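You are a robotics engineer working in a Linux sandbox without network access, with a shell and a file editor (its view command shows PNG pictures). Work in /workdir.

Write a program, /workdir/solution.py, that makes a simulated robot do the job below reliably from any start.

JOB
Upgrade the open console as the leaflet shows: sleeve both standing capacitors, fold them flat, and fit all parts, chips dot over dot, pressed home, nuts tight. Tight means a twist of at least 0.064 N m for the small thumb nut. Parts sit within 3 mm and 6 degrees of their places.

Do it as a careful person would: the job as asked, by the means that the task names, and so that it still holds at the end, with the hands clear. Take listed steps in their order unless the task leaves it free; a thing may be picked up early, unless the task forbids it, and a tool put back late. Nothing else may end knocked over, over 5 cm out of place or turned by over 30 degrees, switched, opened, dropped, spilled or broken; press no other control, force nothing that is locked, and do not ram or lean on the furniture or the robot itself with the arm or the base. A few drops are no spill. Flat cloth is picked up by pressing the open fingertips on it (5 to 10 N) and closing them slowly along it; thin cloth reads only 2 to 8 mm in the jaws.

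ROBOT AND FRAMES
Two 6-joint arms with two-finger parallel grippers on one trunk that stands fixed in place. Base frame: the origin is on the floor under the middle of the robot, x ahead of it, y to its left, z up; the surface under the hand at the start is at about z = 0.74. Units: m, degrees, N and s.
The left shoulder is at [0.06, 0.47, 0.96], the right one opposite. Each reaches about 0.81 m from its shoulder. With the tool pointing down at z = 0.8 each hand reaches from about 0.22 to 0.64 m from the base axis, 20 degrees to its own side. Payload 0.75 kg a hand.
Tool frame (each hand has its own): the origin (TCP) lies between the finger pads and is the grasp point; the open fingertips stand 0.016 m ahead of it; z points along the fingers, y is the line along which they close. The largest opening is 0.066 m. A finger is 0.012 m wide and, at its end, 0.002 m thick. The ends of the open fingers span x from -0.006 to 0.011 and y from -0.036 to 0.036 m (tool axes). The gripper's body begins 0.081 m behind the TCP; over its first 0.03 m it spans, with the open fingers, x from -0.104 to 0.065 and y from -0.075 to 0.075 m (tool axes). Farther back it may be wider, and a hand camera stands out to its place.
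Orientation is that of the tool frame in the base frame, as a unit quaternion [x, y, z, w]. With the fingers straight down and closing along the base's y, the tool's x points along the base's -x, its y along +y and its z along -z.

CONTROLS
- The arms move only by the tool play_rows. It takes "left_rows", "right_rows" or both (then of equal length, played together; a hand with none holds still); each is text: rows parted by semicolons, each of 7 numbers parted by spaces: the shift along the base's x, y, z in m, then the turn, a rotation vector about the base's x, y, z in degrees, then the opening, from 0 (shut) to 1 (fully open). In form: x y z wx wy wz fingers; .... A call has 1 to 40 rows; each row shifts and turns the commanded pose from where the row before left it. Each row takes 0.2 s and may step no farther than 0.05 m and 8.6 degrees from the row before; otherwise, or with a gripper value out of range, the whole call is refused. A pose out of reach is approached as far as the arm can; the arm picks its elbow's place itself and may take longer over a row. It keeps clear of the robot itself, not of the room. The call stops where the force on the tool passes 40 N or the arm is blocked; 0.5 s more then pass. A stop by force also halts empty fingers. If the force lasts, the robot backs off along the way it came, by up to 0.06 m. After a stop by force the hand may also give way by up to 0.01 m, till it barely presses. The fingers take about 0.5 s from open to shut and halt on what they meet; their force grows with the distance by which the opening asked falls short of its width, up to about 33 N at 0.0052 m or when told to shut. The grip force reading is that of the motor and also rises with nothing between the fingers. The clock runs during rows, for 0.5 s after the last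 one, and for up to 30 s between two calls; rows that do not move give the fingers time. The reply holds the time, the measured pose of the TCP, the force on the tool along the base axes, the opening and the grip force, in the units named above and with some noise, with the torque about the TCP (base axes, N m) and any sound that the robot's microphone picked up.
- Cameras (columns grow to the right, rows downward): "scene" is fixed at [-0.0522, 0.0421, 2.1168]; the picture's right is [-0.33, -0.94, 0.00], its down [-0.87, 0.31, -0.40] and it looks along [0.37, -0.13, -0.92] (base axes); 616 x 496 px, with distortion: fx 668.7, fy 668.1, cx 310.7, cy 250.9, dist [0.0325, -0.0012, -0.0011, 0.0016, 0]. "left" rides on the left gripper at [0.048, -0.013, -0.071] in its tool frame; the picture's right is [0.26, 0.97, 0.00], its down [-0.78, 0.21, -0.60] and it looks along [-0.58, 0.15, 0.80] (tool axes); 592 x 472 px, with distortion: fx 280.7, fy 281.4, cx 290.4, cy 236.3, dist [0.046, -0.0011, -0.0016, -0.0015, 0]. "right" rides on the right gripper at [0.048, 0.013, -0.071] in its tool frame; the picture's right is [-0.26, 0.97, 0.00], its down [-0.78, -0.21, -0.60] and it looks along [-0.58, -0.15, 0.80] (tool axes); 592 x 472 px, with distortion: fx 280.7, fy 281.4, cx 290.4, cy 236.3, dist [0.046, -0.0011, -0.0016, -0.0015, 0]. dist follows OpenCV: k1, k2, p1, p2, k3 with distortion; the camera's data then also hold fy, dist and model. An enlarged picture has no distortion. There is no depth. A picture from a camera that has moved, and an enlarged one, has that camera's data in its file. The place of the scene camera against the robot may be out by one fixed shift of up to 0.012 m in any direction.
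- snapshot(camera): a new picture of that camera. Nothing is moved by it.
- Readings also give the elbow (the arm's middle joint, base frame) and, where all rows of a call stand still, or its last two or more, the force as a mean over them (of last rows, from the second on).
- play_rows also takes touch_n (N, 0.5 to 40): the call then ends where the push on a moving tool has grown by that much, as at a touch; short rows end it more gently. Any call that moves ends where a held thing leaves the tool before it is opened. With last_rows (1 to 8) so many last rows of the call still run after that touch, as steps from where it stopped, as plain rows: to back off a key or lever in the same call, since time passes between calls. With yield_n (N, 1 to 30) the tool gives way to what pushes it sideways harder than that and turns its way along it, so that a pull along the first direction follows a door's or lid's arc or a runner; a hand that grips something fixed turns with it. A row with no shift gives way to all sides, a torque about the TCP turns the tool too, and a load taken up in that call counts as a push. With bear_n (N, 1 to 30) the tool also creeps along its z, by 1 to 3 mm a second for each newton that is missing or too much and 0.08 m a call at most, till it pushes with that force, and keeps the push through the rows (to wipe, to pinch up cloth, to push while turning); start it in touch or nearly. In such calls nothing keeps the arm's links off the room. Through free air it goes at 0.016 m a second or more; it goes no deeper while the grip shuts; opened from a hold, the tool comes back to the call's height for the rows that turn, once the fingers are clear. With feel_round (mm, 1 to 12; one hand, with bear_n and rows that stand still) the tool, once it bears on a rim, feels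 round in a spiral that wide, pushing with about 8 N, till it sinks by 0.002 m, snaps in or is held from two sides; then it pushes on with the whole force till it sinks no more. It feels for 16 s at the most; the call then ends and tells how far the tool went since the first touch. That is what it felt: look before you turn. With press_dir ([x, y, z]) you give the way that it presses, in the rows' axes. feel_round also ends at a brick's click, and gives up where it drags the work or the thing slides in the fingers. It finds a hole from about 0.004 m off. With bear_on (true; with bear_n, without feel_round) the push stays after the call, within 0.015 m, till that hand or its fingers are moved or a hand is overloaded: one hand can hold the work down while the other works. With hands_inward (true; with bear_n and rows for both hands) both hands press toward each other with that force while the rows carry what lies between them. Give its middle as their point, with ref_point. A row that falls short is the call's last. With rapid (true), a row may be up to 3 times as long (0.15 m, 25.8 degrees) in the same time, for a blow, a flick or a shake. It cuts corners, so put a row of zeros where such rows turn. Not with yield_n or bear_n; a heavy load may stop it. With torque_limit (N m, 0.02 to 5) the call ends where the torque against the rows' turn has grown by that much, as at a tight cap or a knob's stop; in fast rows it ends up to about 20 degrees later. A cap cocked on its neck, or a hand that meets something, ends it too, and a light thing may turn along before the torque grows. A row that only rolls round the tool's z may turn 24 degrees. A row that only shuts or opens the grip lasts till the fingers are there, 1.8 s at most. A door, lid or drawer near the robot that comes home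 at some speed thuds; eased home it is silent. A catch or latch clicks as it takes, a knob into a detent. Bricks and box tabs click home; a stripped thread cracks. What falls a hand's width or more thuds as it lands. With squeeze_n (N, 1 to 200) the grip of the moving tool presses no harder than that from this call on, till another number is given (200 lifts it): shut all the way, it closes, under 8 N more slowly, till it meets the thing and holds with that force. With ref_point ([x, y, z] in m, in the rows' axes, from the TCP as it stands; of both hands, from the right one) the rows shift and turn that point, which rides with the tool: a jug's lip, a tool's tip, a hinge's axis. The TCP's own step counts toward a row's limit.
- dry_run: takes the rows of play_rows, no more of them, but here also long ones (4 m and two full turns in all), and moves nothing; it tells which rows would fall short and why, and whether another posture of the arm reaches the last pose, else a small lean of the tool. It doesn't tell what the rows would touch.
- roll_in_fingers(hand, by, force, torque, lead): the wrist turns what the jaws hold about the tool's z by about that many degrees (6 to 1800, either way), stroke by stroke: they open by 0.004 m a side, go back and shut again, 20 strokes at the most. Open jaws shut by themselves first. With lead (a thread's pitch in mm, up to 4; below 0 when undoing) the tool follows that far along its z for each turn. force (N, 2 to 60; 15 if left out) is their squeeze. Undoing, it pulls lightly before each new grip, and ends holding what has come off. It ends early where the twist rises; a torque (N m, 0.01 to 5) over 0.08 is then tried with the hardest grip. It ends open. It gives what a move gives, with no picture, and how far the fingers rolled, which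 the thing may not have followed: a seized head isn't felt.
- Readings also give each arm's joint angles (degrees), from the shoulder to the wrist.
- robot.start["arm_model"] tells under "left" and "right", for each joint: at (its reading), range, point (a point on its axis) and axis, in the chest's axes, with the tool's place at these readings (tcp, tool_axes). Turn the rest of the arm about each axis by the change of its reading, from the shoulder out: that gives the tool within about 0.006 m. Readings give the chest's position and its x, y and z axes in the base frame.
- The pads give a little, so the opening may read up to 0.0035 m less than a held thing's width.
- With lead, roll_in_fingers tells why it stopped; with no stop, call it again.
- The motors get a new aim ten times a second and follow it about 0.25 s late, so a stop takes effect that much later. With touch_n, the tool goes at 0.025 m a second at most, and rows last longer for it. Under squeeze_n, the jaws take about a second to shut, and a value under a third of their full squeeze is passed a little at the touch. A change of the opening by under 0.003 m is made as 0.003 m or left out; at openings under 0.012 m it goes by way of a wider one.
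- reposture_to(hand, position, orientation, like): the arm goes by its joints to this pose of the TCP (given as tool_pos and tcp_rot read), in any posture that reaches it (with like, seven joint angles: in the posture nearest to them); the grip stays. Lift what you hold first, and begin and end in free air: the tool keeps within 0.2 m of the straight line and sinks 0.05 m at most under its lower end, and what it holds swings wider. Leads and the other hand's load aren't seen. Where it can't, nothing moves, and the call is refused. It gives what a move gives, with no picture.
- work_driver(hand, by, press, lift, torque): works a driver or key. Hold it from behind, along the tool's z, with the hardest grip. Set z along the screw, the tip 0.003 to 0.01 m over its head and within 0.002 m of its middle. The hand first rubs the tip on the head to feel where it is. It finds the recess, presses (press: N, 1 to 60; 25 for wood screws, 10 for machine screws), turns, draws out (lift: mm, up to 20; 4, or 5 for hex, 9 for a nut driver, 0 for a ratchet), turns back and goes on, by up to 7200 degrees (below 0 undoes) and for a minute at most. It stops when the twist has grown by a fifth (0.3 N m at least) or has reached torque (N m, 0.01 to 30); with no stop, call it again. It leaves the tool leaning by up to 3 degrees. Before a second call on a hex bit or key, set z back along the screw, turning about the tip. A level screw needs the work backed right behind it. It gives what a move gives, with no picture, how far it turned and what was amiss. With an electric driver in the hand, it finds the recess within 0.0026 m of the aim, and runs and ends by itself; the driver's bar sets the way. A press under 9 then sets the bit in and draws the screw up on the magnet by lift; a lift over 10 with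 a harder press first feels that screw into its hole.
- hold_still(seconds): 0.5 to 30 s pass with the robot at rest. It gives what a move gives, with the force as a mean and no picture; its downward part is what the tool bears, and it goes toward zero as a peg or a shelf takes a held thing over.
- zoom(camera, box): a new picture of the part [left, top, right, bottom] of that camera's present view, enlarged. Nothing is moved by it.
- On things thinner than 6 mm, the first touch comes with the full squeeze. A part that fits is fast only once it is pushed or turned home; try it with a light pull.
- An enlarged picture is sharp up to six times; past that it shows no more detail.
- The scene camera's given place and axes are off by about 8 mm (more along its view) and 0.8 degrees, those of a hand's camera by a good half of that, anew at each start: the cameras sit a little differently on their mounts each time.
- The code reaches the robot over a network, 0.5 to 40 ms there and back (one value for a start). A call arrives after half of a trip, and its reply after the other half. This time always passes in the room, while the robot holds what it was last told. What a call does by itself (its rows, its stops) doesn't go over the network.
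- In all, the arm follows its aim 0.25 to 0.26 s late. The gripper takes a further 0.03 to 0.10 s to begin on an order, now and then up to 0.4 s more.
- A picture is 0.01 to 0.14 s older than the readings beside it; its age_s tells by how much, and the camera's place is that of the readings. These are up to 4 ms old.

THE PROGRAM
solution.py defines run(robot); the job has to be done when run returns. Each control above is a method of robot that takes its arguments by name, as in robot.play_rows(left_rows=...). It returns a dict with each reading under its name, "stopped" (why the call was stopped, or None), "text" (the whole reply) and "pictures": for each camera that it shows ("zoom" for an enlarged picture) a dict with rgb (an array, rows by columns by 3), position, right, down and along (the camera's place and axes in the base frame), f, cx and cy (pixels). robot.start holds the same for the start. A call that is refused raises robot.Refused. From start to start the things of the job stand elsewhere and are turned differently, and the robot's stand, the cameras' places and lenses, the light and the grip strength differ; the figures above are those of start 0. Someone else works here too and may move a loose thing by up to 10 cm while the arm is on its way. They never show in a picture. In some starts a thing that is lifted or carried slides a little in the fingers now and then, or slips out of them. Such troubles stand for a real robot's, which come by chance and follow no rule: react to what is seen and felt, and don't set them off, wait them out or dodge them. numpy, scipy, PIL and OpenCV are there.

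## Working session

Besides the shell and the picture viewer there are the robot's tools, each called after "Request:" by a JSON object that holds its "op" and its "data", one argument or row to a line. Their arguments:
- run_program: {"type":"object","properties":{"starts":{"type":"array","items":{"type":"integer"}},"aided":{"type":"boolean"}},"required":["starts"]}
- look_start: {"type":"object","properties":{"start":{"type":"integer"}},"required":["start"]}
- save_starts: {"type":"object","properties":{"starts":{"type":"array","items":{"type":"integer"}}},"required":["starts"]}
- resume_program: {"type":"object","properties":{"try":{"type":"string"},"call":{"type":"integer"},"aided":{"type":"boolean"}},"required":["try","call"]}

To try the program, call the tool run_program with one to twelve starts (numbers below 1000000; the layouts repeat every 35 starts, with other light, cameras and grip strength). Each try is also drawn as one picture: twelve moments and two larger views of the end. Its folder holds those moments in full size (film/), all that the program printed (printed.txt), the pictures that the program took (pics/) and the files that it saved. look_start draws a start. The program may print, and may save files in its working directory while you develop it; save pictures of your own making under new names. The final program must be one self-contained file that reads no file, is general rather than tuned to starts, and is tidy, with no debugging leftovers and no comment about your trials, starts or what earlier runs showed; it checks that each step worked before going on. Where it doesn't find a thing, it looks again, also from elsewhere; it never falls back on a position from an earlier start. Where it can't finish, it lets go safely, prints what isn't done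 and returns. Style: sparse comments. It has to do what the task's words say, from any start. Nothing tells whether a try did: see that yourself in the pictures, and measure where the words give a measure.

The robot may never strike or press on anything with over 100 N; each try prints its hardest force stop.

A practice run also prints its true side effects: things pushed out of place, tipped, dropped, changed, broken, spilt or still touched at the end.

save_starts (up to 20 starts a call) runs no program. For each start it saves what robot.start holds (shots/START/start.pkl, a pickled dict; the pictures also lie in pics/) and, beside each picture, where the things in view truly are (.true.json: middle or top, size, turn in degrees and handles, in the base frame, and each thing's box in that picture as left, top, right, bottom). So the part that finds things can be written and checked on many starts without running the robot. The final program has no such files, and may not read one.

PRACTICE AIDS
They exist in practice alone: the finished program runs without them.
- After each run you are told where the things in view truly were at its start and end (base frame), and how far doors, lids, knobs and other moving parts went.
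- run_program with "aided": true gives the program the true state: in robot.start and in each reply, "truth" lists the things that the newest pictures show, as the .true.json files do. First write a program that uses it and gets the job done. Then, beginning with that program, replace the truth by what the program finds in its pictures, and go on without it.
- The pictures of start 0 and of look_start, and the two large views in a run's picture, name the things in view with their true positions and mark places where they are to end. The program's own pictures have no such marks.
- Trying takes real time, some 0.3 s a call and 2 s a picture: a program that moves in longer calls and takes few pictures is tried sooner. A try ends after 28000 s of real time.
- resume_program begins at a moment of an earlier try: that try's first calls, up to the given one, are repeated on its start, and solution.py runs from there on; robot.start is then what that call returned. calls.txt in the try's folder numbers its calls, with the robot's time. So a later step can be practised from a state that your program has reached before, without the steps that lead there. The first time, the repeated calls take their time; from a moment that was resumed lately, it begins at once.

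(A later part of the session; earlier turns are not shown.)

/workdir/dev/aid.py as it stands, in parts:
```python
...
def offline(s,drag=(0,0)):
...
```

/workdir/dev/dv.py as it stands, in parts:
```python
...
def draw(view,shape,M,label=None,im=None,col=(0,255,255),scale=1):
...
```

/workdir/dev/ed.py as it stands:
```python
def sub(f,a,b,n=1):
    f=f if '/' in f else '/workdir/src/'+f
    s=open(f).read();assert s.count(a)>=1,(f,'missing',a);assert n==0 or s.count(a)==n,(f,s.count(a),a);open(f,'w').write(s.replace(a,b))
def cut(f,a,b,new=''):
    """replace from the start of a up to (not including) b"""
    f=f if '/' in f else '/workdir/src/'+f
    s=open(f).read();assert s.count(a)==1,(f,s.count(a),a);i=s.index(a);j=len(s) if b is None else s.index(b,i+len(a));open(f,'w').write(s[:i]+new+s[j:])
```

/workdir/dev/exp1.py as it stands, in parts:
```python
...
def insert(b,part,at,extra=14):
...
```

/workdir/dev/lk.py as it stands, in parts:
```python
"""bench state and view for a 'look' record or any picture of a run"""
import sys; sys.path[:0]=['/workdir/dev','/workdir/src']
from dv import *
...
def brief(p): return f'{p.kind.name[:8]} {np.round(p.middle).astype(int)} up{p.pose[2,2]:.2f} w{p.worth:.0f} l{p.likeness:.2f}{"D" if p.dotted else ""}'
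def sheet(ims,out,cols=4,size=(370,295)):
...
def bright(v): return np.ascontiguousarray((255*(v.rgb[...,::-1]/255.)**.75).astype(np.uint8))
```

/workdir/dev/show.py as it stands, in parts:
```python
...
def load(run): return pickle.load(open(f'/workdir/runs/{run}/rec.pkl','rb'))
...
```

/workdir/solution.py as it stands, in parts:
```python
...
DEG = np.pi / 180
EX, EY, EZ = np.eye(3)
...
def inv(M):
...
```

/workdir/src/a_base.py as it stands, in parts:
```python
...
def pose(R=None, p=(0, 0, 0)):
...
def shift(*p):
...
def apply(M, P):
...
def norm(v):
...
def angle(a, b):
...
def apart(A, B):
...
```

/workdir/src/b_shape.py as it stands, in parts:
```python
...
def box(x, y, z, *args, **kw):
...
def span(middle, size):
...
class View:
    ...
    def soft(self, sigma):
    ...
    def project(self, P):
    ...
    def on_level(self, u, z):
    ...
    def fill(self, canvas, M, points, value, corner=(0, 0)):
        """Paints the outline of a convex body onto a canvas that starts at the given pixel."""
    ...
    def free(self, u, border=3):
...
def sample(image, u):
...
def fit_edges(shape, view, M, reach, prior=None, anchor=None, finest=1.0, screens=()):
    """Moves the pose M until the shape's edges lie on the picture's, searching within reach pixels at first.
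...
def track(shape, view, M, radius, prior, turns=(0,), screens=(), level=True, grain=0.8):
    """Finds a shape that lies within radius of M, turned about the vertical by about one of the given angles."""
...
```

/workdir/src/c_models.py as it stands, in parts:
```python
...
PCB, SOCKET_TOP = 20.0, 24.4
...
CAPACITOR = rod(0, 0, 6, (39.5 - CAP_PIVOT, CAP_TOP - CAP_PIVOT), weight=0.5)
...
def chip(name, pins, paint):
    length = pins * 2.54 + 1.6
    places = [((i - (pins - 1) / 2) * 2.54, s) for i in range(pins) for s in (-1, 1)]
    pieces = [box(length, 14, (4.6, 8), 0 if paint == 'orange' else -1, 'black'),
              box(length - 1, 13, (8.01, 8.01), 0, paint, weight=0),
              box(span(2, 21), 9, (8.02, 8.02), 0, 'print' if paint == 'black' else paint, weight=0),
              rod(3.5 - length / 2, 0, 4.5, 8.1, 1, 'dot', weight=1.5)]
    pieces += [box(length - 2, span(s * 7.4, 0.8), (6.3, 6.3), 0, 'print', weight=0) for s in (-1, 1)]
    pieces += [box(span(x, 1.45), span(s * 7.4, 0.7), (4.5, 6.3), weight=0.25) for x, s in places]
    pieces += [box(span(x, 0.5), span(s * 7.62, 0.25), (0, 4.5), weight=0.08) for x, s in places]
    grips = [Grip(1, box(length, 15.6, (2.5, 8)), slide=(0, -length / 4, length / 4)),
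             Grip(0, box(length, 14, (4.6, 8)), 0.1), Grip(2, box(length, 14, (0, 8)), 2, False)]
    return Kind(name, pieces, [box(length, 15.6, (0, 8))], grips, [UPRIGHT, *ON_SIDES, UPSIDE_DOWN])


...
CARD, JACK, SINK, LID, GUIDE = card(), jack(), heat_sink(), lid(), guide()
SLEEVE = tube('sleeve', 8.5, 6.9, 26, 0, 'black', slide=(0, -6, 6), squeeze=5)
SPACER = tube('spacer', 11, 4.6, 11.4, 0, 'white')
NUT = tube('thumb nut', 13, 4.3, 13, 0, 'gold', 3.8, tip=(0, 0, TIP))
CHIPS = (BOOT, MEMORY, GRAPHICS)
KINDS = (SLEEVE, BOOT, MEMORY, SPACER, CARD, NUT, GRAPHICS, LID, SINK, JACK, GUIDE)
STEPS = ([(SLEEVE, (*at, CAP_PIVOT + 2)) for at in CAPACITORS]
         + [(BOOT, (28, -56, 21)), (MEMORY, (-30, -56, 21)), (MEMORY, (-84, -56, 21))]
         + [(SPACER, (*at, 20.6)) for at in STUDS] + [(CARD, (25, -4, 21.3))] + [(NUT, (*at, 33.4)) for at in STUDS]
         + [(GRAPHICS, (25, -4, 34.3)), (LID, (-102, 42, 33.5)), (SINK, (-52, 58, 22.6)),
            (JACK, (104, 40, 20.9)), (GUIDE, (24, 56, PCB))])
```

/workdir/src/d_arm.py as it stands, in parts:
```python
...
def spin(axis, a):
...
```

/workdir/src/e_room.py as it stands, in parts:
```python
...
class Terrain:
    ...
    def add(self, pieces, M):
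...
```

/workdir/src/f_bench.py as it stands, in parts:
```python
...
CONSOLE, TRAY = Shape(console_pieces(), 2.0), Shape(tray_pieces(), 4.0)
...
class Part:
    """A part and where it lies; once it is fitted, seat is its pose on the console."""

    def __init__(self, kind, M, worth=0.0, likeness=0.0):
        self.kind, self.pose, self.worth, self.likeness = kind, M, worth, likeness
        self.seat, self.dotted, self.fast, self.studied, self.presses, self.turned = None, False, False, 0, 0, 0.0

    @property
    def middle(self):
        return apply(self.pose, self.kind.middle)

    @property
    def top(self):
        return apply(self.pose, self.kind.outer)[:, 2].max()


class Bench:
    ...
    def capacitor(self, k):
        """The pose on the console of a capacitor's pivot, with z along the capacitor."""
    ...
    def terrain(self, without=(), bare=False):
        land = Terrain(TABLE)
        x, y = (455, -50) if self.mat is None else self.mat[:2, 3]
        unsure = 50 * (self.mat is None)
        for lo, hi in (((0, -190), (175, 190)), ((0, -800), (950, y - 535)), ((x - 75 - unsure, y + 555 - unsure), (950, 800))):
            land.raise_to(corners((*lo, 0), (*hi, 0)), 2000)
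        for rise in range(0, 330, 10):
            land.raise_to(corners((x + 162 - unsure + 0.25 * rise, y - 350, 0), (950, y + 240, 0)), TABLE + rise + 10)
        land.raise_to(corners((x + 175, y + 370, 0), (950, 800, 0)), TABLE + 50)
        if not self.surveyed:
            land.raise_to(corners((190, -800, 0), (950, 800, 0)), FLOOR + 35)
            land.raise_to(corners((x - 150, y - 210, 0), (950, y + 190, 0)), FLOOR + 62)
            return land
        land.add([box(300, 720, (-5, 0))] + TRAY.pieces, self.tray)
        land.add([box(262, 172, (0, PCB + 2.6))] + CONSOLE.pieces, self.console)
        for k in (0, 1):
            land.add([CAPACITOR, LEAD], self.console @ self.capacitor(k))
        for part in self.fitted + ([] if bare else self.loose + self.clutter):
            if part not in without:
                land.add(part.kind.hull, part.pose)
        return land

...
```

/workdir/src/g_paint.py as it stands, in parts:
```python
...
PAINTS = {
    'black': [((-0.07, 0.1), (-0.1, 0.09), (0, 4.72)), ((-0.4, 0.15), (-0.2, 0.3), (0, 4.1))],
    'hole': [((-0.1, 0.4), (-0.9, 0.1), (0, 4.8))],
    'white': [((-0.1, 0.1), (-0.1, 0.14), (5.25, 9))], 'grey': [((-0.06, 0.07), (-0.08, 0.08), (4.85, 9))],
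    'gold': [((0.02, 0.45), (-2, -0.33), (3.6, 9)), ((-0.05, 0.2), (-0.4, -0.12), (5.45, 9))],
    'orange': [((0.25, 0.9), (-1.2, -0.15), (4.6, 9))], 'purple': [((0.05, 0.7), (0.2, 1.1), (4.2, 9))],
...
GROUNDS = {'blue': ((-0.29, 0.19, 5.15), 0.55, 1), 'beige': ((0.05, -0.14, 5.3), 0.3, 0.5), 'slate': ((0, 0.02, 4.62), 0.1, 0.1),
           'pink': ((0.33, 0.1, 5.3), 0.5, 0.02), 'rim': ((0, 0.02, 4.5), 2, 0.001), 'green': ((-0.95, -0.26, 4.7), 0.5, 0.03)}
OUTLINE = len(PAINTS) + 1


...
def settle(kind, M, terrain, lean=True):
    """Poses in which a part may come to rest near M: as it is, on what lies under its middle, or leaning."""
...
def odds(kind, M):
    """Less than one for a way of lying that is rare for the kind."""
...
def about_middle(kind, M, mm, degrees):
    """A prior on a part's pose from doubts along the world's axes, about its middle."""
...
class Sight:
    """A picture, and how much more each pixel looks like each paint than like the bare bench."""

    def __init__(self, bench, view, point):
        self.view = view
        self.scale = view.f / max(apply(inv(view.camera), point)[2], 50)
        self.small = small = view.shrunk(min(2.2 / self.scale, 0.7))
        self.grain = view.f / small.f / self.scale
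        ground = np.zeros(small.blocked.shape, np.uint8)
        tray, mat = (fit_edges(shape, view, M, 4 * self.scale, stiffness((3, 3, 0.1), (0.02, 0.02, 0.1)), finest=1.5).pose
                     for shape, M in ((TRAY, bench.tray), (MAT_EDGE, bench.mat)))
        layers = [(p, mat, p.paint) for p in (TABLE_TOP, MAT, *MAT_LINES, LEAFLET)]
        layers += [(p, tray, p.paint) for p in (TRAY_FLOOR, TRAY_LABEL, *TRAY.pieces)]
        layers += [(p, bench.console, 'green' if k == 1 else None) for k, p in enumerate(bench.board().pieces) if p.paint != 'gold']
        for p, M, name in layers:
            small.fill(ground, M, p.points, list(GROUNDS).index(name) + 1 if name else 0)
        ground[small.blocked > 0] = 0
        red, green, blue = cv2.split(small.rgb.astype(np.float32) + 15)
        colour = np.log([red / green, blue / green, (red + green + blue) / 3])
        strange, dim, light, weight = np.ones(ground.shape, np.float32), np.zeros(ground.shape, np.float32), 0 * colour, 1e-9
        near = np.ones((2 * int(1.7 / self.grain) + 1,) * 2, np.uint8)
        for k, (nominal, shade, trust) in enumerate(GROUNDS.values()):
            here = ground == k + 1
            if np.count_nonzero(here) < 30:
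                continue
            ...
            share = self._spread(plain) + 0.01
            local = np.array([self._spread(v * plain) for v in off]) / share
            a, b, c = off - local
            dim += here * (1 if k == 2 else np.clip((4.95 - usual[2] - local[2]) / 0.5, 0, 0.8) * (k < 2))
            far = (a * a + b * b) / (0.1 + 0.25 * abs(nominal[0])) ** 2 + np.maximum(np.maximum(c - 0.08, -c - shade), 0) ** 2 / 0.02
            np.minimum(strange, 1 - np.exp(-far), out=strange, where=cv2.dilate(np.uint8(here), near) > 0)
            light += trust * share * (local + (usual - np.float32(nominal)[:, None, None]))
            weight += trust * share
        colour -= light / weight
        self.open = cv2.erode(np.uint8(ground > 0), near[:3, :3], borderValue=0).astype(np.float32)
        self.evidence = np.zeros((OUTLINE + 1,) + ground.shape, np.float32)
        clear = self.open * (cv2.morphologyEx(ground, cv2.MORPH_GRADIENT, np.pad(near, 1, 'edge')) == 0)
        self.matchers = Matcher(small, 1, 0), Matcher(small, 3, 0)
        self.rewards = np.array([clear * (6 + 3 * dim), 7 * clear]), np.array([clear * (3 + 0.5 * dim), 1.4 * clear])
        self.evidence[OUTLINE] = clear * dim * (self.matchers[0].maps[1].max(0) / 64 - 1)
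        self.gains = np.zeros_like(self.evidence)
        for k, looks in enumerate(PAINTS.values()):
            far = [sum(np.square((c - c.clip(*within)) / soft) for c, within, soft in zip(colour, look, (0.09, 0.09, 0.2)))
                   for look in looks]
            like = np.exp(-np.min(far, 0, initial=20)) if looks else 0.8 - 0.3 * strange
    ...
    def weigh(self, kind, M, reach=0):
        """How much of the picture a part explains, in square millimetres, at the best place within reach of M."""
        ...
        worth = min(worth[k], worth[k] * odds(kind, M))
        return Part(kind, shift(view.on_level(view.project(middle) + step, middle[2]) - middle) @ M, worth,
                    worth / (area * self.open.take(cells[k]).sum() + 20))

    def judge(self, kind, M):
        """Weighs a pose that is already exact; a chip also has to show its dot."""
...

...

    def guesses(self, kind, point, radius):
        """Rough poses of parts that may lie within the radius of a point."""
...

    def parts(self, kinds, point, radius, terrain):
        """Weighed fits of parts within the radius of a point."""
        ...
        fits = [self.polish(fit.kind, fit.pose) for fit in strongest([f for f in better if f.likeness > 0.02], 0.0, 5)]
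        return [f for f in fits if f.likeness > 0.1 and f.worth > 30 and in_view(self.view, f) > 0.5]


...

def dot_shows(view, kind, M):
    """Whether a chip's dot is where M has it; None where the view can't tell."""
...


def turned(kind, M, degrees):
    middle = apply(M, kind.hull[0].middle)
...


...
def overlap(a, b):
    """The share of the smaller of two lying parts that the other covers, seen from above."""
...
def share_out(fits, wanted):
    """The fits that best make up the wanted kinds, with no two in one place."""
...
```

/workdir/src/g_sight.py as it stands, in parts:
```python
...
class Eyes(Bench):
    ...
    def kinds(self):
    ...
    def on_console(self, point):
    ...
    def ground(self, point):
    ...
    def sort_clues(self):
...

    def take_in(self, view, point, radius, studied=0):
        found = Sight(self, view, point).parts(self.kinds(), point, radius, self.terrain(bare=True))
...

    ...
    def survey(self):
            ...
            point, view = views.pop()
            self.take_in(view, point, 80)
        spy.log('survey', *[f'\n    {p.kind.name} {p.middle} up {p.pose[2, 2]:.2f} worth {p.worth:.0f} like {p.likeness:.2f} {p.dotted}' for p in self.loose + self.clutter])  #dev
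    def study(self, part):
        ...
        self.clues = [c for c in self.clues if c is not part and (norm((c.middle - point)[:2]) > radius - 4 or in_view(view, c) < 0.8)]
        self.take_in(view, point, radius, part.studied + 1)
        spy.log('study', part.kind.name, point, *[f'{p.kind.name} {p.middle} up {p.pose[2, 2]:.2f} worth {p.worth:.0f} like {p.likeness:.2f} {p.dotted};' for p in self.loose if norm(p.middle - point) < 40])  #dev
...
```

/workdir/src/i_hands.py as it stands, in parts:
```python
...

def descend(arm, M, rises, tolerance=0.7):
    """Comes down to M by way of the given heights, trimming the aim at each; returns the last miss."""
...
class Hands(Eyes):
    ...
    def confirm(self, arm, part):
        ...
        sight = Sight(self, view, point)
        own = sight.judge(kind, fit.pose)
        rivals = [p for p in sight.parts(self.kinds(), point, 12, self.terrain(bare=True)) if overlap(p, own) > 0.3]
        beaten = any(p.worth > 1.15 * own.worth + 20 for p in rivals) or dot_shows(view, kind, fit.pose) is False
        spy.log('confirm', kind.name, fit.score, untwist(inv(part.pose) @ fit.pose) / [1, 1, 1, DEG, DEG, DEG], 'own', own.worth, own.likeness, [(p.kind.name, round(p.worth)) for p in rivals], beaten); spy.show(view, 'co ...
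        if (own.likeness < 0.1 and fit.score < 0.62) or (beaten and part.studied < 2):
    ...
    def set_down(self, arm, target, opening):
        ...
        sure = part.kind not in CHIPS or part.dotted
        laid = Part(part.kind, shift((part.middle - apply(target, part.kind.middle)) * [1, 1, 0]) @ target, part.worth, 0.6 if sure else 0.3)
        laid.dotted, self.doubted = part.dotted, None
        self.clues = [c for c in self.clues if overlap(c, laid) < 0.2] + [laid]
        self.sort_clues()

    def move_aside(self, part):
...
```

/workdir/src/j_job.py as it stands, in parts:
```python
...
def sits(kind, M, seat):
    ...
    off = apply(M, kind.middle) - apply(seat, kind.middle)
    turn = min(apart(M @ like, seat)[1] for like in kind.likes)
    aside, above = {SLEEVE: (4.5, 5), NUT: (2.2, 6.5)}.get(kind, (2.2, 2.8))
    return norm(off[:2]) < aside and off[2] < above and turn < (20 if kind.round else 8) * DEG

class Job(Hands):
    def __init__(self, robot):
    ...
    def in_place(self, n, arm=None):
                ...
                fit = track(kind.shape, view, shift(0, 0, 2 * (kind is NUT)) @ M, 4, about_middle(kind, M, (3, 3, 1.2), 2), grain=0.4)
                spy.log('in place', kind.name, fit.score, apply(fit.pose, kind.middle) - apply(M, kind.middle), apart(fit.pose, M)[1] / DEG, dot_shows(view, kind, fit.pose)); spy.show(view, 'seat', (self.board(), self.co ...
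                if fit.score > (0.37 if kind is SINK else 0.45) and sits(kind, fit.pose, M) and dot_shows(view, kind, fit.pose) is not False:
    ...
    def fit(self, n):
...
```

View /tmp/m.png

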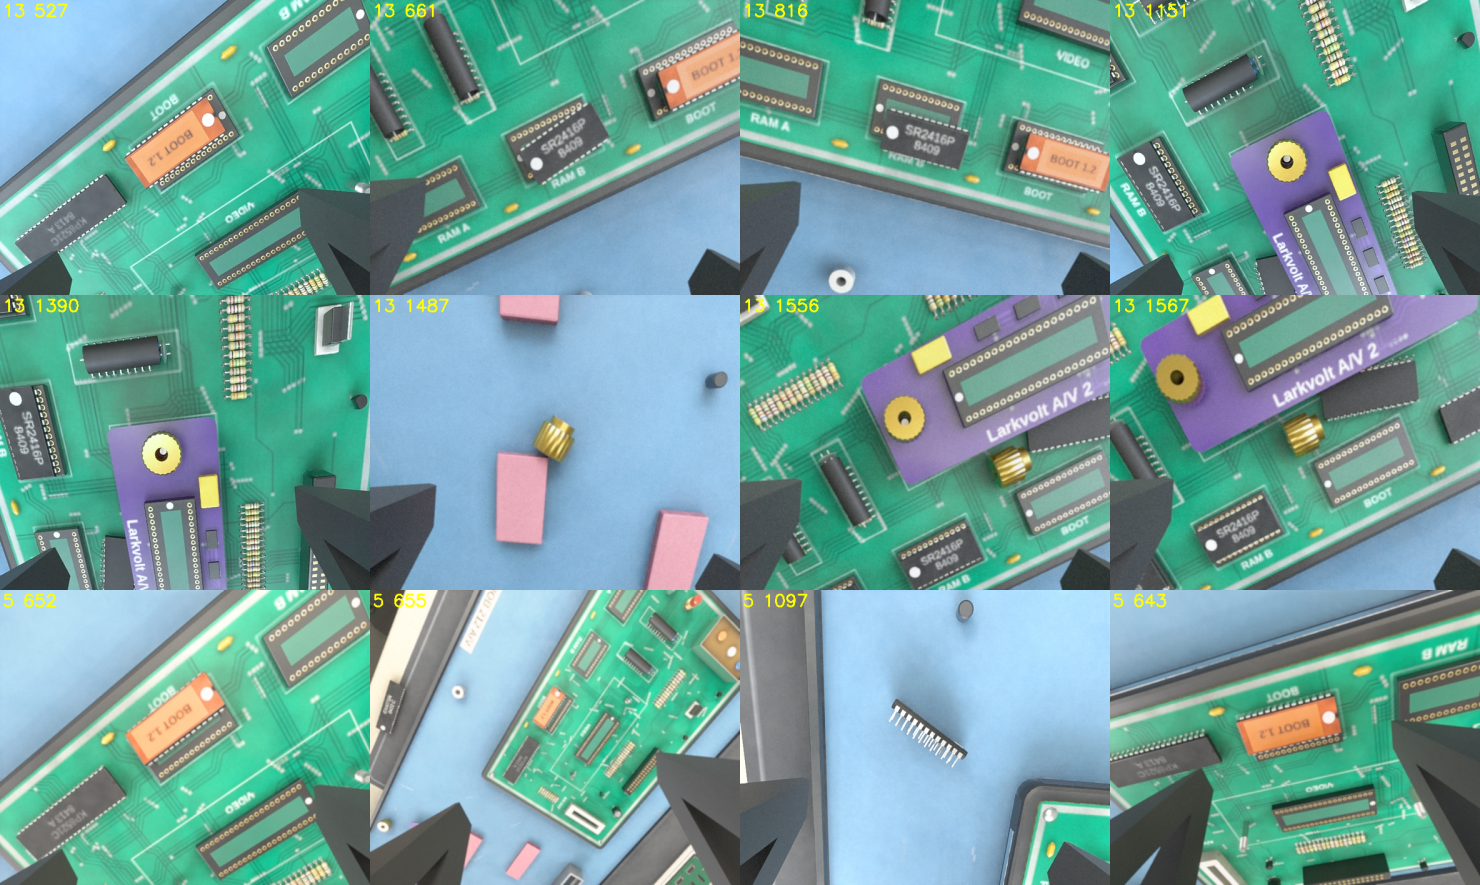

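```bash
cd /workdir/dev && cp -r ../src ../old/src_013a && cat > /tmp/e4.py <<'E'
import sys; sys.path.insert(0,'/workdir/dev')
from ed import *
G='g_paint.py'
sub(G,"OUTLINE = len(PAINTS) + 1\n","OUTLINE, MOTLEY = len(PAINTS) + 1, len(GROUNDS) + 1\n")
sub(G,"def __init__(self, bench, view, point):","def __init__(self, bench, view, point, thorough=True):")
cut(G,"        layers += [(p, bench.console, 'green'","        ground[small.blocked > 0] = 0","""        motley, board = 'motley' if thorough else None, CONSOLE.pieces[2:]
        low = [p for p in board if p.hi[2] < 25 and (p.flat or p.paint)]
        layers += [(p, bench.console, name) for p, name in zip(CONSOLE.pieces, (None, 'green'))]
        layers += [(p, bench.console, motley) for p in low if p.paint != 'gold'] + [(p, bench.console, None) for p in board if p not in low]
        layers += [(CAPACITOR, bench.console @ bench.capacitor(k), None) for k in (0, 1)]
        layers += [(p, part.pose, motley if part.kind is CARD else None) for part in bench.fitted for p in part.kind.hull]
        for p, M, name in layers:
            small.fill(ground, M, p.points, [None, *GROUNDS, 'motley'].index(name))
""")
sub(G,"""        colour -= light / weight
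""","""        colour -= light / weight
        np.minimum(strange, 0.8, out=strange, where=ground == MOTLEY)
""")
sub(G,"clear = self.open * (cv2.morphologyEx(","clear = self.open * (ground != MOTLEY) * (cv2.morphologyEx(")
cut(G,"    def judge(","    def guesses(",'''    def judge(self, kind, fit):
        """Weighs an exact fit, also by its edges and by its dot or hole."""
        part = self.weigh(kind, fit.pose)
        mark = mark_shows(self.view, kind, fit.pose)
        part.worth = (part.worth + EDGE_BONUS * odds(kind, fit.pose) * max(fit.score - 0.5, 0) * fit.seen) * (0.6 if mark is False else 1)
        part.dotted, part.score = bool(mark), fit.score
        return part

    def polish(self, kind, M, tilt=3):
        return self.judge(kind, fit_edges(kind.shape, self.view, M, 2 * self.scale, about_middle(kind, M, (3, 3, 1), (tilt, tilt, 6))))

    def trace(self, part, terrain):
        """Weighed fits of a part that is expected near a known pose."""
        kind, fits = part.kind, []
        for M in (part.pose, *settle(kind, part.pose, terrain)):
            M = track(kind.shape, self.view, M, 9, about_middle(kind, M, (3, 3, 1.5), (4, 4, 6)), range(-16, 17, 8), grain=0.5).pose
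            fits += [self.polish(kind, N) for N in (M, settle(kind, M, terrain)[-1])]
        return [max(fits, key=lambda f: f.worth)]

''')
sub(G,"""        return Part(kind, shift(view.on_level(view.project(middle) + step, middle[2]) - middle) @ M, worth,
                    worth / (area * self.open.take(cells[k]).sum() + 20))""","""        return Part(kind, shift(view.on_level(view.project(middle) + step, middle[2]) - middle) @ M, worth,
                    area * self.open.take(cells[k]).sum() + 20)""")
sub(G,"def parts(self, kinds, point, radius, terrain):","def parts(self, kinds, point, radius, terrain, expected=None):")
sub(G,"""        return [f for f in fits if f.likeness > 0.1""","""        fits += self.trace(expected, terrain) if expected else []
        return [f for f in fits if f.likeness > 0.1""")
cut(G,"def dot_shows(","def turned(",'''def mark_shows(view, kind, M):
    """Whether a chip's dot, or the bore of a standing nut or spacer, is where M has it; None where the view can't tell."""
    eye = apply(inv(M), view.camera[:3, 3])
    marks = [p for p in kind.shape.pieces if p.paint in ('dot', 'hole') and angle(eye, p.facing * EZ) < (62 if p.tone > 0 else 45) * DEG]
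    if not marks or kind not in (*CHIPS, NUT, SPACER):
        return None
    ring = spin(2, np.arange(12) * 30 * DEG) @ EX
    u = view.project(apply(M, marks[0].middle + np.array([(0.8 if kind in CHIPS else 1.4) * ring, 3.4 * ring])))
    if not view.free(u[0]).all():
        return None
    inside, outside = sample(view.soft(0.7), u)[..., 2 if kind in CHIPS else 0] + 10
    STAT.append((kind.name, np.sort(inside)[2] / np.median(outside), np.sort(outside)[2] / np.median(outside), np.sort(inside)[2] / np.sort(outside)[1]))  #dev
    return bool(np.sort(inside)[2] > 1.2 * np.median(outside) if kind in CHIPS else np.sort(inside)[2] < 0.85 * np.sort(outside)[1])


''')
sub(G,"OUTLINE, MOTLEY =","STAT = []  #dev\nEDGE_BONUS = 4\nOUTLINE, MOTLEY =")
F='f_bench.py'
sub(F,"""    def __init__(self, kind, M, worth=0.0, likeness=0.0):
        self.kind, self.pose, self.worth, self.likeness = kind, M, worth, likeness
""","""    def __init__(self, kind, M, worth=0.0, area=1.0):
        self.kind, self.pose, self.worth, self.area = kind, M, worth, area
""")
sub(F,"""    @property
    def middle(self):""","""    @property
    def likeness(self):
        return self.worth / self.area

    @property
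    def middle(self):""")
sub(F,"land.add([box(262, 172, (0, PCB + 2.6))] + CONSOLE.pieces, self.console)","land.add([box(262, 172, (0, PCB + (0 if bare else 2.6)))] + CONSOLE.pieces, self.console)")
S='g_sight.py'
cut(S,"    def take_in(","        self.sort_clues()\n        spy.show",'''    def take_in(self, view, point, radius, expected=None, thorough=True):
        found = Sight(self, view, point, thorough).parts(self.kinds(), point, radius, self.terrain(bare=True), expected)
        for clue in found:
            clue.studied = expected.studied + 1 if expected else 0
            bars = [0.7 if p.kind is clue.kind else 0.4 for p in self.phantoms if overlap(clue, p) > 0.5]
            if clue.likeness > max([0.4 * self.on_console(clue.middle), 0.2 * min(clue.studied, 1), *bars]):
                self.clues.append(clue)
''')
sub(S,"self.take_in(view, point, 80)","self.take_in(view, point, 80, thorough=False)")
sub(S,"self.take_in(view, point, radius, part.studied + 1)","self.take_in(view, point, radius, part)")
H='i_hands.py'
sub(H,"own = sight.judge(kind, fit.pose)","own = sight.judge(kind, fit)")
sub(H,"""if overlap(p, own) > 0.3]
        beaten = any(p.worth > 1.15 * own.worth + 20 for p in rivals) or dot_shows(view, kind, fit.pose) is False
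""","""if overlap(p, own) > 0.3 and not same(p, own)]
        beaten = any(p.worth > 1.15 * own.worth + 20 for p in rivals) or mark_shows(view, kind, fit.pose) is False
""")
sub(H,"""def descend(arm""",'''def turn_between(kind, A, B):
    return min(apart(A @ like, B)[1] for like in kind.likes)


def same(a, b):
    return a.kind is b.kind and norm(a.middle - b.middle) < 2 and turn_between(a.kind, a.pose, b.pose) < 12 * DEG


def descend(arm''')
sub(H,"part.worth, 0.6 if sure else 0.3)","part.worth, part.worth / (0.6 if sure else 0.3))")
sub('j_job.py',"dot_shows(","mark_shows(",0)
sub('j_job.py',"""    turn = min(apart(M @ like, seat)[1] for like in kind.likes)
""","")
sub('j_job.py',"and turn < (20","and turn_between(kind, M, seat) < (20")
sub('c_models.py',"""    pieces += [box(span(x, 1.45)""","""    pieces += [box(length - 1, (s * 7.8, s * 7.8), (4.5, 6.5), 0, 'print', axis=1, facing=s, weight=0) for s in (-1, 1)]
    pieces += [box(span(x, 1.45)""")
E
python3 /tmp/e4.py; cat > t31.py <<'E'
"""survey regression on the 011 runs"""
from lk import *
from sv import survey
import g_paint,time
T=pickle.load(open('/workdir/tmp/trays.pkl','rb'));GT=pickle.load(open('/workdir/tmp/gt.pkl','rb'))
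def bench_of(run):
    V,st,D=survey(run);b=offline(int(run.split('start')[1])%35);b.loose=[];b.console=st['console'];b.tray=T[run];b.mat=b.tray@(shift(-14,14,0) if run.endswith('86') else np.eye(4))
    pts=[apply(st['tray'],[x,side*y,0]) for side in(-1,1) for row,y in enumerate((75,225,375)) for x in(-140,0,140)[::1-2*(row%2)]]
    return b,V,pts
if __name__=='__main__':
  if len(sys.argv)>2: g_paint.EDGE_BONUS=float(sys.argv[2])
  for run in list(GT)[int(sys.argv[1])::2]:
    b,V,pts=bench_of(run);t=time.time();land=b.terrain(bare=True);fits=[]
    for v,p in zip(V,pts): fits+=Sight(b,v,p,False).parts(KINDS,p,82,land)
    got=share_out(fits,[k for k,_ in STEPS]);false=[f for f in fits if all(norm(g[1]-f.middle)>22 for g in GT[run])]
    print(run,len(fits),'fits',len(got),'got; false',sorted([round(float(f.likeness),2) for f in false])[::-1][:6],len(false),round(time.time()-t),'s')
    for f in got:
        c=f.middle;g=min([g for g in GT[run] if g[0]==f.kind.name],key=lambda g:norm(g[1]-c),default=None);tilt=angle(f.pose[:3,2],EZ)/DEG
        rival=max([o for o in fits if o.kind is not f.kind and overlap(o,f)>.35],key=lambda o:o.worth,default=None)
        if g is None or norm(g[1]-c)>4 or (abs(tilt-g[2])>12 and f.kind not in(SLEEVE,GUIDE,SPACER)) or f.likeness<.55 or (rival and rival.worth>f.worth):
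            print('    ',brief(f),f'e{getattr(f,"score",0):.2f} tilt {tilt:.0f}',(np.round(c-g[1]),g[2]) if g else None,brief(rival) if rival else '')
    for g in GT[run]:
        if not any(f.kind.name==g[0] and norm(f.middle-g[1])<10 for f in got): print('     MISSED',g[0],np.round(apply(inv(b.tray),g[1])),g[2],[brief(f) for f in sorted(fits,key=lambda f:-f.worth) if norm(f.middle-g[1])<15][:3])
E
(python3 t31.py 0 > /tmp/a0.txt 2>&1 & python3 t31.py 1 > /tmp/a1.txt 2>&1; wait); cat /tmp/a0.txt /tmp/a1.txt
```

```text
011_start113 159 fits 15 got; false [1.09, 0.97, 0.93, 0.92, 0.89, 0.67] 59 52 s
011_start216 181 fits 15 got; false [0.93, 0.88, 0.86, 0.79, 0.78, 0.73] 80 52 s
011_start188 144 fits 15 got; false [1.03, 0.66, 0.34, 0.34, 0.33, 0.31] 52 48 s
     boot chi [465 338 744] up1.00 w703 l1.03D e0.64 tilt 2 None thumb nu [457 328 746] up0.01 w64 l0.31
     sleeve [298 159 744] up0.00 w37 l0.16 e0.51 tilt 90 (array([ 0., 19., -0.]), 90) 
     MISSED sleeve [-164.  194.   -1.] 90 []
011_start151 121 fits 15 got; false [0.5, 0.48, 0.47, 0.45, 0.37, 0.33] 41 53 s
     memory c [317 263 749] up1.00 w870 l1.30D e0.87 tilt 1 (array([ 1., -1., -4.]), 17) 
011_start84 154 fits 14 got; false [0.58, 0.58, 0.43, 0.43, 0.36, 0.27] 53 58 s
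     memory c [318  17 744] up-1.00 w312 l0.62 e0.46 tilt 179 (array([-5., 61.,  0.]), 0) boot chi [315  14 744] up-1.00 w280 l0.57
     MISSED heat sink [-187.   65.    7.] 0 ['memory c [318  17 744] up-1.00 w312 l0.62', 'memory c [318  17 744] up-1.00 w312 l0.62', 'boot chi [315  14 744] up-1.00 w280 l0.57']
     MISSED memory chip [-182.    5.   -1.] 0 ['memory c [319 -40 744] up1.00 w133 l0.37', 'memory c [317 -40 744] up1.00 w64 l0.19']
011_start50 161 fits 14 got; false [1.42, 1.42, 1.2, 1.2, 1.2, 1.2] 76 56 s
     jack blo [ 474 -431  754] up-0.19 w264 l0.16 e0.46 tilt 101 (array([1., 1., 1.]), 90) boot chi [ 482 -430  753] up0.09 w288 l1.30
011_start114 134 fits 15 got; false [0.41, 0.4, 0.39, 0.37, 0.33, 0.3] 29 57 s
011_start210 314 fits 15 got; false [1.07, 1.07, 1.06, 1.06, 1.03, 1.03] 210 69 s
     sleeve [330 314 744] up-0.00 w162 l0.55 e0.55 tilt 90 (array([ 2., -5.,  0.]), 90) memory c [332 317 744] up-1.00 w219 l0.37
     sleeve [281 -42 744] up0.00 w187 l0.71 e0.54 tilt 90 (array([3., 7., 0.]), 90) memory c [278 -45 748] up0.11 w146 l0.49
011_start192 178 fits 15 got; false [2.61, 0.73, 0.53, 0.5, 0.5, 0.45] 69 57 s
     boot chi [471 308 753] up0.87 w484 l0.73D e0.75 tilt 30 None thumb nu [458 305 751] up0.06 w64 l0.30
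     spacer [ 357 -275  751] up1.00 w408 l2.61D e0.85 tilt 0 (array([   8., -379.,   -0.]), 0) 
011_start152 146 fits 15 got; false [0.38, 0.37, 0.33, 0.3, 0.3, 0.3] 55 46 s
     graphics [ 417 -253  749] up1.00 w984 l0.99D e0.63 tilt 1 (array([-2.,  1., -5.]), 28) 
     memory c [589 197 749] up1.00 w387 l0.65D e0.64 tilt 2 (array([-0., -0., -3.]), 23) boot chi [590 199 749] up-1.00 w237 l0.37
011_start86 191 fits 15 got; false [0.78, 0.78, 0.73, 0.73, 0.71, 0.71] 88 56 s
011_start39 124 fits 15 got; false [0.51, 0.47, 0.45, 0.44, 0.43, 0.43] 44 53 s
     sleeve [302 106 744] up-0.00 w135 l0.51 e0.47 tilt 90 (array([1., 0., 0.]), 90) memory c [306 108 748] up0.08 w107 l0.64
     thumb nu [ 541 -476  746] up0.01 w100 l0.44 e0.55 tilt 89 (array([235., -98.,  -1.]), 0) 
```

```bash
cd /workdir/dev && (python3 t31.py 0 0 > /tmp/b0.txt 2>&1 & python3 t31.py 1 0 > /tmp/b1.txt 2>&1; wait); cat /tmp/b0.txt /tmp/b1.txt
```

```text
011_start113 156 fits 15 got; false [0.92, 0.9, 0.87, 0.85, 0.79, 0.62] 56 54 s
011_start216 178 fits 15 got; false [0.73, 0.72, 0.72, 0.72, 0.71, 0.7] 78 60 s
011_start188 144 fits 15 got; false [0.85, 0.66, 0.34, 0.33, 0.31, 0.3] 52 53 s
     boot chi [465 338 744] up1.00 w580 l0.85D e0.64 tilt 2 None thumb nu [457 328 746] up0.01 w64 l0.31
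     heat sin [288  99 752] up1.00 w282 l0.51 e0.56 tilt 0 (array([ 0., -1.,  0.]), 0) memory c [283 103 744] up-1.00 w203 l0.38
     sleeve [298 159 744] up0.00 w34 l0.15 e0.51 tilt 90 (array([ 0., 19., -0.]), 90) 
     MISSED sleeve [-164.  194.   -1.] 90 []
011_start151 107 fits 15 got; false [0.48, 0.45, 0.33, 0.32, 0.28, 0.24] 34 62 s
     memory c [317 263 749] up1.00 w612 l0.92D e0.87 tilt 1 (array([ 1., -1., -4.]), 17) 
     memory c [289 139 744] up1.00 w121 l0.21D e0.76 tilt 1 (array([-0.,  0., -0.]), 0) 
011_start84 154 fits 14 got; false [0.58, 0.58, 0.43, 0.43, 0.26, 0.25] 53 63 s
     memory c [318  17 744] up-1.00 w312 l0.62 e0.46 tilt 179 (array([-5., 61.,  0.]), 0) boot chi [315  14 744] up-1.00 w280 l0.57
     MISSED heat sink [-187.   65.    7.] 0 ['memory c [318  17 744] up-1.00 w312 l0.62', 'memory c [318  17 744] up-1.00 w312 l0.62', 'boot chi [315  14 744] up-1.00 w280 l0.57']
     MISSED memory chip [-182.    5.   -1.] 0 ['memory c [319 -40 744] up1.00 w133 l0.37', 'memory c [317 -40 744] up1.00 w64 l0.19']
011_start50 160 fits 14 got; false [1.42, 1.42, 1.2, 1.2, 1.2, 1.2] 76 63 s
     jack blo [ 474 -431  754] up-0.19 w264 l0.16 e0.46 tilt 101 (array([1., 1., 1.]), 90) boot chi [ 482 -430  753] up0.09 w268 l1.21
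011_start114 132 fits 15 got; false [0.28, 0.22, 0.21, 0.21, 0.21, 0.2] 27 60 s
     cartridg [ 549 -261  758] up1.00 w1204 l0.54 e0.84 tilt 1 (array([ 0., -1.,  0.]), 0) jack blo [ 553 -268  759] up-1.00 w333 l0.23
011_start210 303 fits 15 got; false [1.07, 1.07, 1.06, 1.06, 1.03, 1.03] 199 76 s
     boot chi [591 185 749] up1.00 w666 l0.96D e0.77 tilt 1 (array([-0., -0., -4.]), 14) thumb nu [603 184 757] up1.00 w35 l0.18
     sleeve [330 314 744] up-0.00 w146 l0.49 e0.55 tilt 90 (array([ 2., -5.,  0.]), 90) memory c [332 317 744] up-1.00 w219 l0.37
     sleeve [281 -42 744] up0.00 w172 l0.65 e0.54 tilt 90 (array([3., 7., 0.]), 90) memory c [278 -45 748] up0.11 w146 l0.49
011_start192 167 fits 15 got; false [1.9, 0.5, 0.5, 0.45, 0.45, 0.44] 61 64 s
     spacer [ 357 -275  751] up1.00 w297 l1.90D e0.85 tilt 0 (array([   8., -379.,   -0.]), 0) 
     boot chi [471 308 753] up0.87 w292 l0.44D e0.75 tilt 30 None thumb nu [458 305 751] up0.06 w64 l0.30
011_start152 137 fits 15 got; false [0.33, 0.29, 0.25, 0.24, 0.24, 0.24] 48 50 s
     graphics [ 417 -253  749] up1.00 w860 l0.86D e0.63 tilt 1 (array([-2.,  1., -5.]), 28) 
     memory c [589 197 749] up1.00 w283 l0.48D e0.64 tilt 2 (array([-0., -0., -3.]), 23) boot chi [590 199 749] up-1.00 w147 l0.23
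011_start86 187 fits 15 got; false [0.78, 0.78, 0.71, 0.71, 0.68, 0.68] 85 59 s
     graphics [ 285 -195  744] up1.00 w382 l0.49D e0.72 tilt 0 (array([-0.,  0., -0.]), 0) memory c [ 268 -200  744] up1.00 w119 l0.29
011_start39 119 fits 15 got; false [0.39, 0.39, 0.37, 0.35, 0.35, 0.33] 39 62 s
     graphics [ 300 -304  750] up0.97 w343 l0.40D e0.82 tilt 14 (array([-1.,  0., -1.]), 16) boot chi [ 293 -300  744] up-1.00 w204 l0.37
     sleeve [302 106 744] up-0.00 w135 l0.51 e0.47 tilt 90 (array([1., 0., 0.]), 90) memory c [306 108 748] up0.08 w107 l0.64
     thumb nu [ 541 -476  746] up0.01 w88 l0.39 e0.55 tilt 89 (array([235., -98.,  -1.]), 0) 
```

```bash
cd /workdir/dev && cat > t32.py <<'E'
from t31 import *
crops=[]
for run in sys.argv[2:]:
    run='011_start'+run;b,V,pts=bench_of(run);land=b.terrain(bare=True);fits=[]
    for v,p in zip(V,pts):
        for f in Sight(b,v,p,False).parts(KINDS,p,82,land): f.view=v;fits.append(f)
    false=sorted([f for f in fits if all(norm(g[1]-f.middle)>22 for g in GT[run])],key=lambda f:-f.likeness);shown=[]
    for f in false:
        if len(shown)<6 and all(norm(f.middle-s.middle)>25 for s in shown):
            shown.append(f);im=draw(f.view,f.kind.sketch,f.pose,scale=2);u=(f.view.project(f.middle)*2).astype(int).clip(0,np.array(im.shape[1::-1]));im=np.pad(im,((110,110),(110,110),(0,0)))[u[1]:u[1]+220,u[0]:u[0]+220].copy()
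            cv2.putText(im,f'{run[9:]} {f.kind.name[:6]} {f.worth:.0f} {f.likeness:.2f}',(3,14),0,.5,(0,0,255),1);cv2.putText(im,str(np.round(apply(inv(b.tray),f.middle)).astype(int)),(3,214),0,.5,(0,0,255),1);crops.append(im)
sheet(crops,sys.argv[1],6,(220,220))
E
(python3 t32.py /tmp/f0.png 113 216 50 & python3 t32.py /tmp/f1.png 210 86 84; wait); python3 -c "
import cv2,numpy as np
cv2.imwrite('/tmp/m.png',np.vstack([cv2.imread('/tmp/f0.png'),cv2.imread('/tmp/f1.png')]))"
```

```text
(no output)
```

View /tmp/m.png

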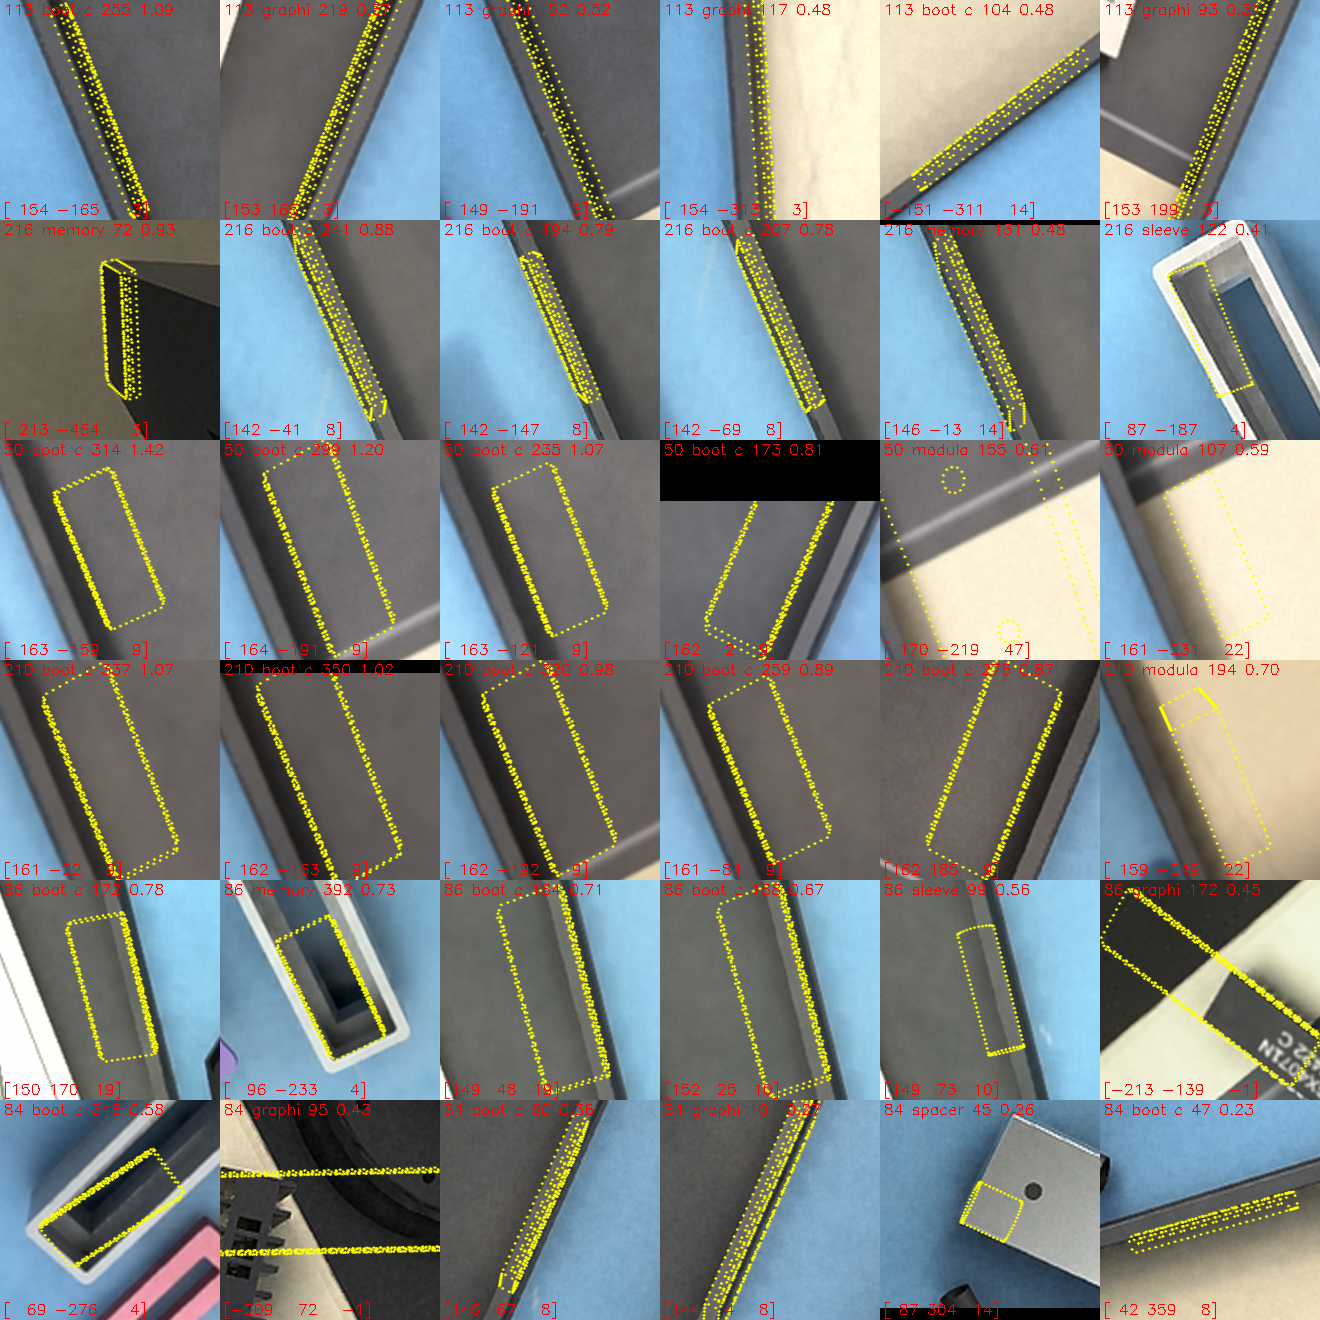

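```bash
cd /workdir/dev && cat > /tmp/e5.py <<'E'
import sys; sys.path.insert(0,'/workdir/dev')
from ed import *
G='g_paint.py'
sub(G,"""        part.dotted, part.score = bool(mark), fit.score
""","""        part.dotted = bool(mark)
        part.score = fit.score  #dev
        size = kind.shape.hi - kind.shape.lo
        length = fit.pose[:3, np.argmax(size)]
        if not mark and np.abs(length @ self.rim_ways).max() > 0.985:
            # The shadow of the tray's rim goes on beyond the ends, but a part does not.
            part.worth -= max(0, *[self.weigh(kind, shift(side * size.max() * length) @ fit.pose, 1).worth for side in (-1, 1)])
""")
sub(G,"        self.view = view\n        self.scale","        self.view, self.rim_ways = view, bench.tray[:3, :2]\n        self.scale")
E
python3 /tmp/e5.py; (python3 t31.py 0 > /tmp/a0.txt 2>&1 & python3 t31.py 1 > /tmp/a1.txt 2>&1; wait); cat /tmp/a0.txt /tmp/a1.txt
```

```text
011_start113 131 fits 15 got; false [0.64, 0.63, 0.52, 0.51, 0.48, 0.46] 32 57 s
011_start216 118 fits 15 got; false [0.93, 0.72, 0.62, 0.62, 0.62, 0.41] 22 60 s
011_start188 103 fits 15 got; false [1.03, 0.66, 0.34, 0.34, 0.33, 0.31] 12 67 s
     boot chi [465 338 744] up1.00 w703 l1.03D e0.64 tilt 2 None thumb nu [457 328 746] up0.01 w64 l0.31
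     sleeve [298 159 744] up0.00 w37 l0.16 e0.51 tilt 90 (array([ 0., 19., -0.]), 90) 
     MISSED sleeve [-164.  194.   -1.] 90 []
011_start151 98 fits 15 got; false [0.5, 0.4, 0.37, 0.33, 0.32, 0.3] 19 76 s
     memory c [317 263 749] up1.00 w870 l1.30D e0.87 tilt 1 (array([ 1., -1., -4.]), 17) 
011_start84 112 fits 14 got; false [0.58, 0.58, 0.43, 0.43, 0.23, 0.21] 13 68 s
     memory c [318  17 744] up-1.00 w312 l0.62 e0.46 tilt 179 (array([-5., 61.,  0.]), 0) boot chi [315  14 744] up-1.00 w280 l0.57
     MISSED heat sink [-187.   65.    7.] 0 ['memory c [318  17 744] up-1.00 w312 l0.62', 'memory c [318  17 744] up-1.00 w312 l0.62', 'boot chi [315  14 744] up-1.00 w280 l0.57']
     MISSED memory chip [-182.    5.   -1.] 0 ['memory c [319 -40 744] up1.00 w133 l0.37', 'memory c [317 -40 744] up1.00 w64 l0.19']
011_start50 134 fits 14 got; false [0.59, 0.56, 0.51, 0.44, 0.42, 0.39] 49 70 s
     jack blo [ 474 -431  754] up-0.19 w264 l0.16 e0.46 tilt 101 (array([1., 1., 1.]), 90) boot chi [ 482 -430  753] up0.09 w288 l1.30
011_start114 110 fits 15 got; false [0.28, 0.18, 0.15, 0.12, 0.12, 0.1] 7 62 s
011_start210 176 fits 15 got; false [0.7, 0.52, 0.46, 0.46, 0.45, 0.4] 77 85 s
     sleeve [330 314 744] up-0.00 w162 l0.55 e0.55 tilt 90 (array([ 2., -5.,  0.]), 90) memory c [332 317 744] up-1.00 w219 l0.37
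     sleeve [281 -42 744] up0.00 w187 l0.71 e0.54 tilt 90 (array([3., 7., 0.]), 90) memory c [278 -45 748] up0.11 w146 l0.49
011_start192 144 fits 15 got; false [2.61, 0.73, 0.53, 0.44, 0.42, 0.38] 39 83 s
     boot chi [471 308 753] up0.87 w484 l0.73D e0.75 tilt 30 None thumb nu [458 305 751] up0.06 w64 l0.30
     spacer [ 357 -275  751] up1.00 w408 l2.61D e0.85 tilt 0 (array([   8., -379.,   -0.]), 0) 
011_start152 101 fits 15 got; false [0.38, 0.33, 0.3, 0.26, 0.25, 0.25] 15 58 s
     graphics [ 417 -253  749] up1.00 w984 l0.99D e0.63 tilt 1 (array([-2.,  1., -5.]), 28) 
     memory c [589 197 749] up1.00 w387 l0.65D e0.64 tilt 2 (array([-0., -0., -3.]), 23) boot chi [590 199 749] up-1.00 w237 l0.37
011_start86 121 fits 15 got; false [0.73, 0.73, 0.61, 0.61, 0.45, 0.45] 24 66 s
011_start39 112 fits 15 got; false [0.44, 0.43, 0.43, 0.38, 0.36, 0.35] 32 70 s
     sleeve [302 106 744] up-0.00 w135 l0.51 e0.47 tilt 90 (array([1., 0., 0.]), 90) memory c [306 108 748] up0.08 w107 l0.64
     thumb nu [ 541 -476  746] up0.01 w100 l0.44 e0.55 tilt 89 (array([235., -98.,  -1.]), 0) 
```

```bash
cd /workdir/dev && cat > t33.py <<'E'
from t31 import *
crops=[]
for run,c in (('188',[298,140,744]),('84',[316,20,750]),('84',[322,-43,744]),('50',[474,-431,754]),('39',[541,-476,746]),('210',[330,314,744])):
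    run='011_start'+run;b,V,pts=bench_of(run);c=np.array(c,float)
    for k in np.argsort([norm((p-c)[:2]) for p in pts])[:2]:
        v=V[k];im=cv2.resize(bright(v),None,fx=2,fy=2,interpolation=cv2.INTER_CUBIC);u=(v.project(c)*2).astype(int).clip(0,np.array(im.shape[1::-1]));im=np.pad(im,((170,170),(170,170),(0,0)))[u[1]:u[1]+340,u[0]:u[0]+340].copy()
        cv2.putText(im,f'{run[9:]} {np.round(pts[k]-c)[:2]}',(3,14),0,.5,(0,0,255),1);crops.append(im)
sheet(crops,'/tmp/m.png',4,(340,340))
E
python3 t33.py
```

```text
(no output)
```

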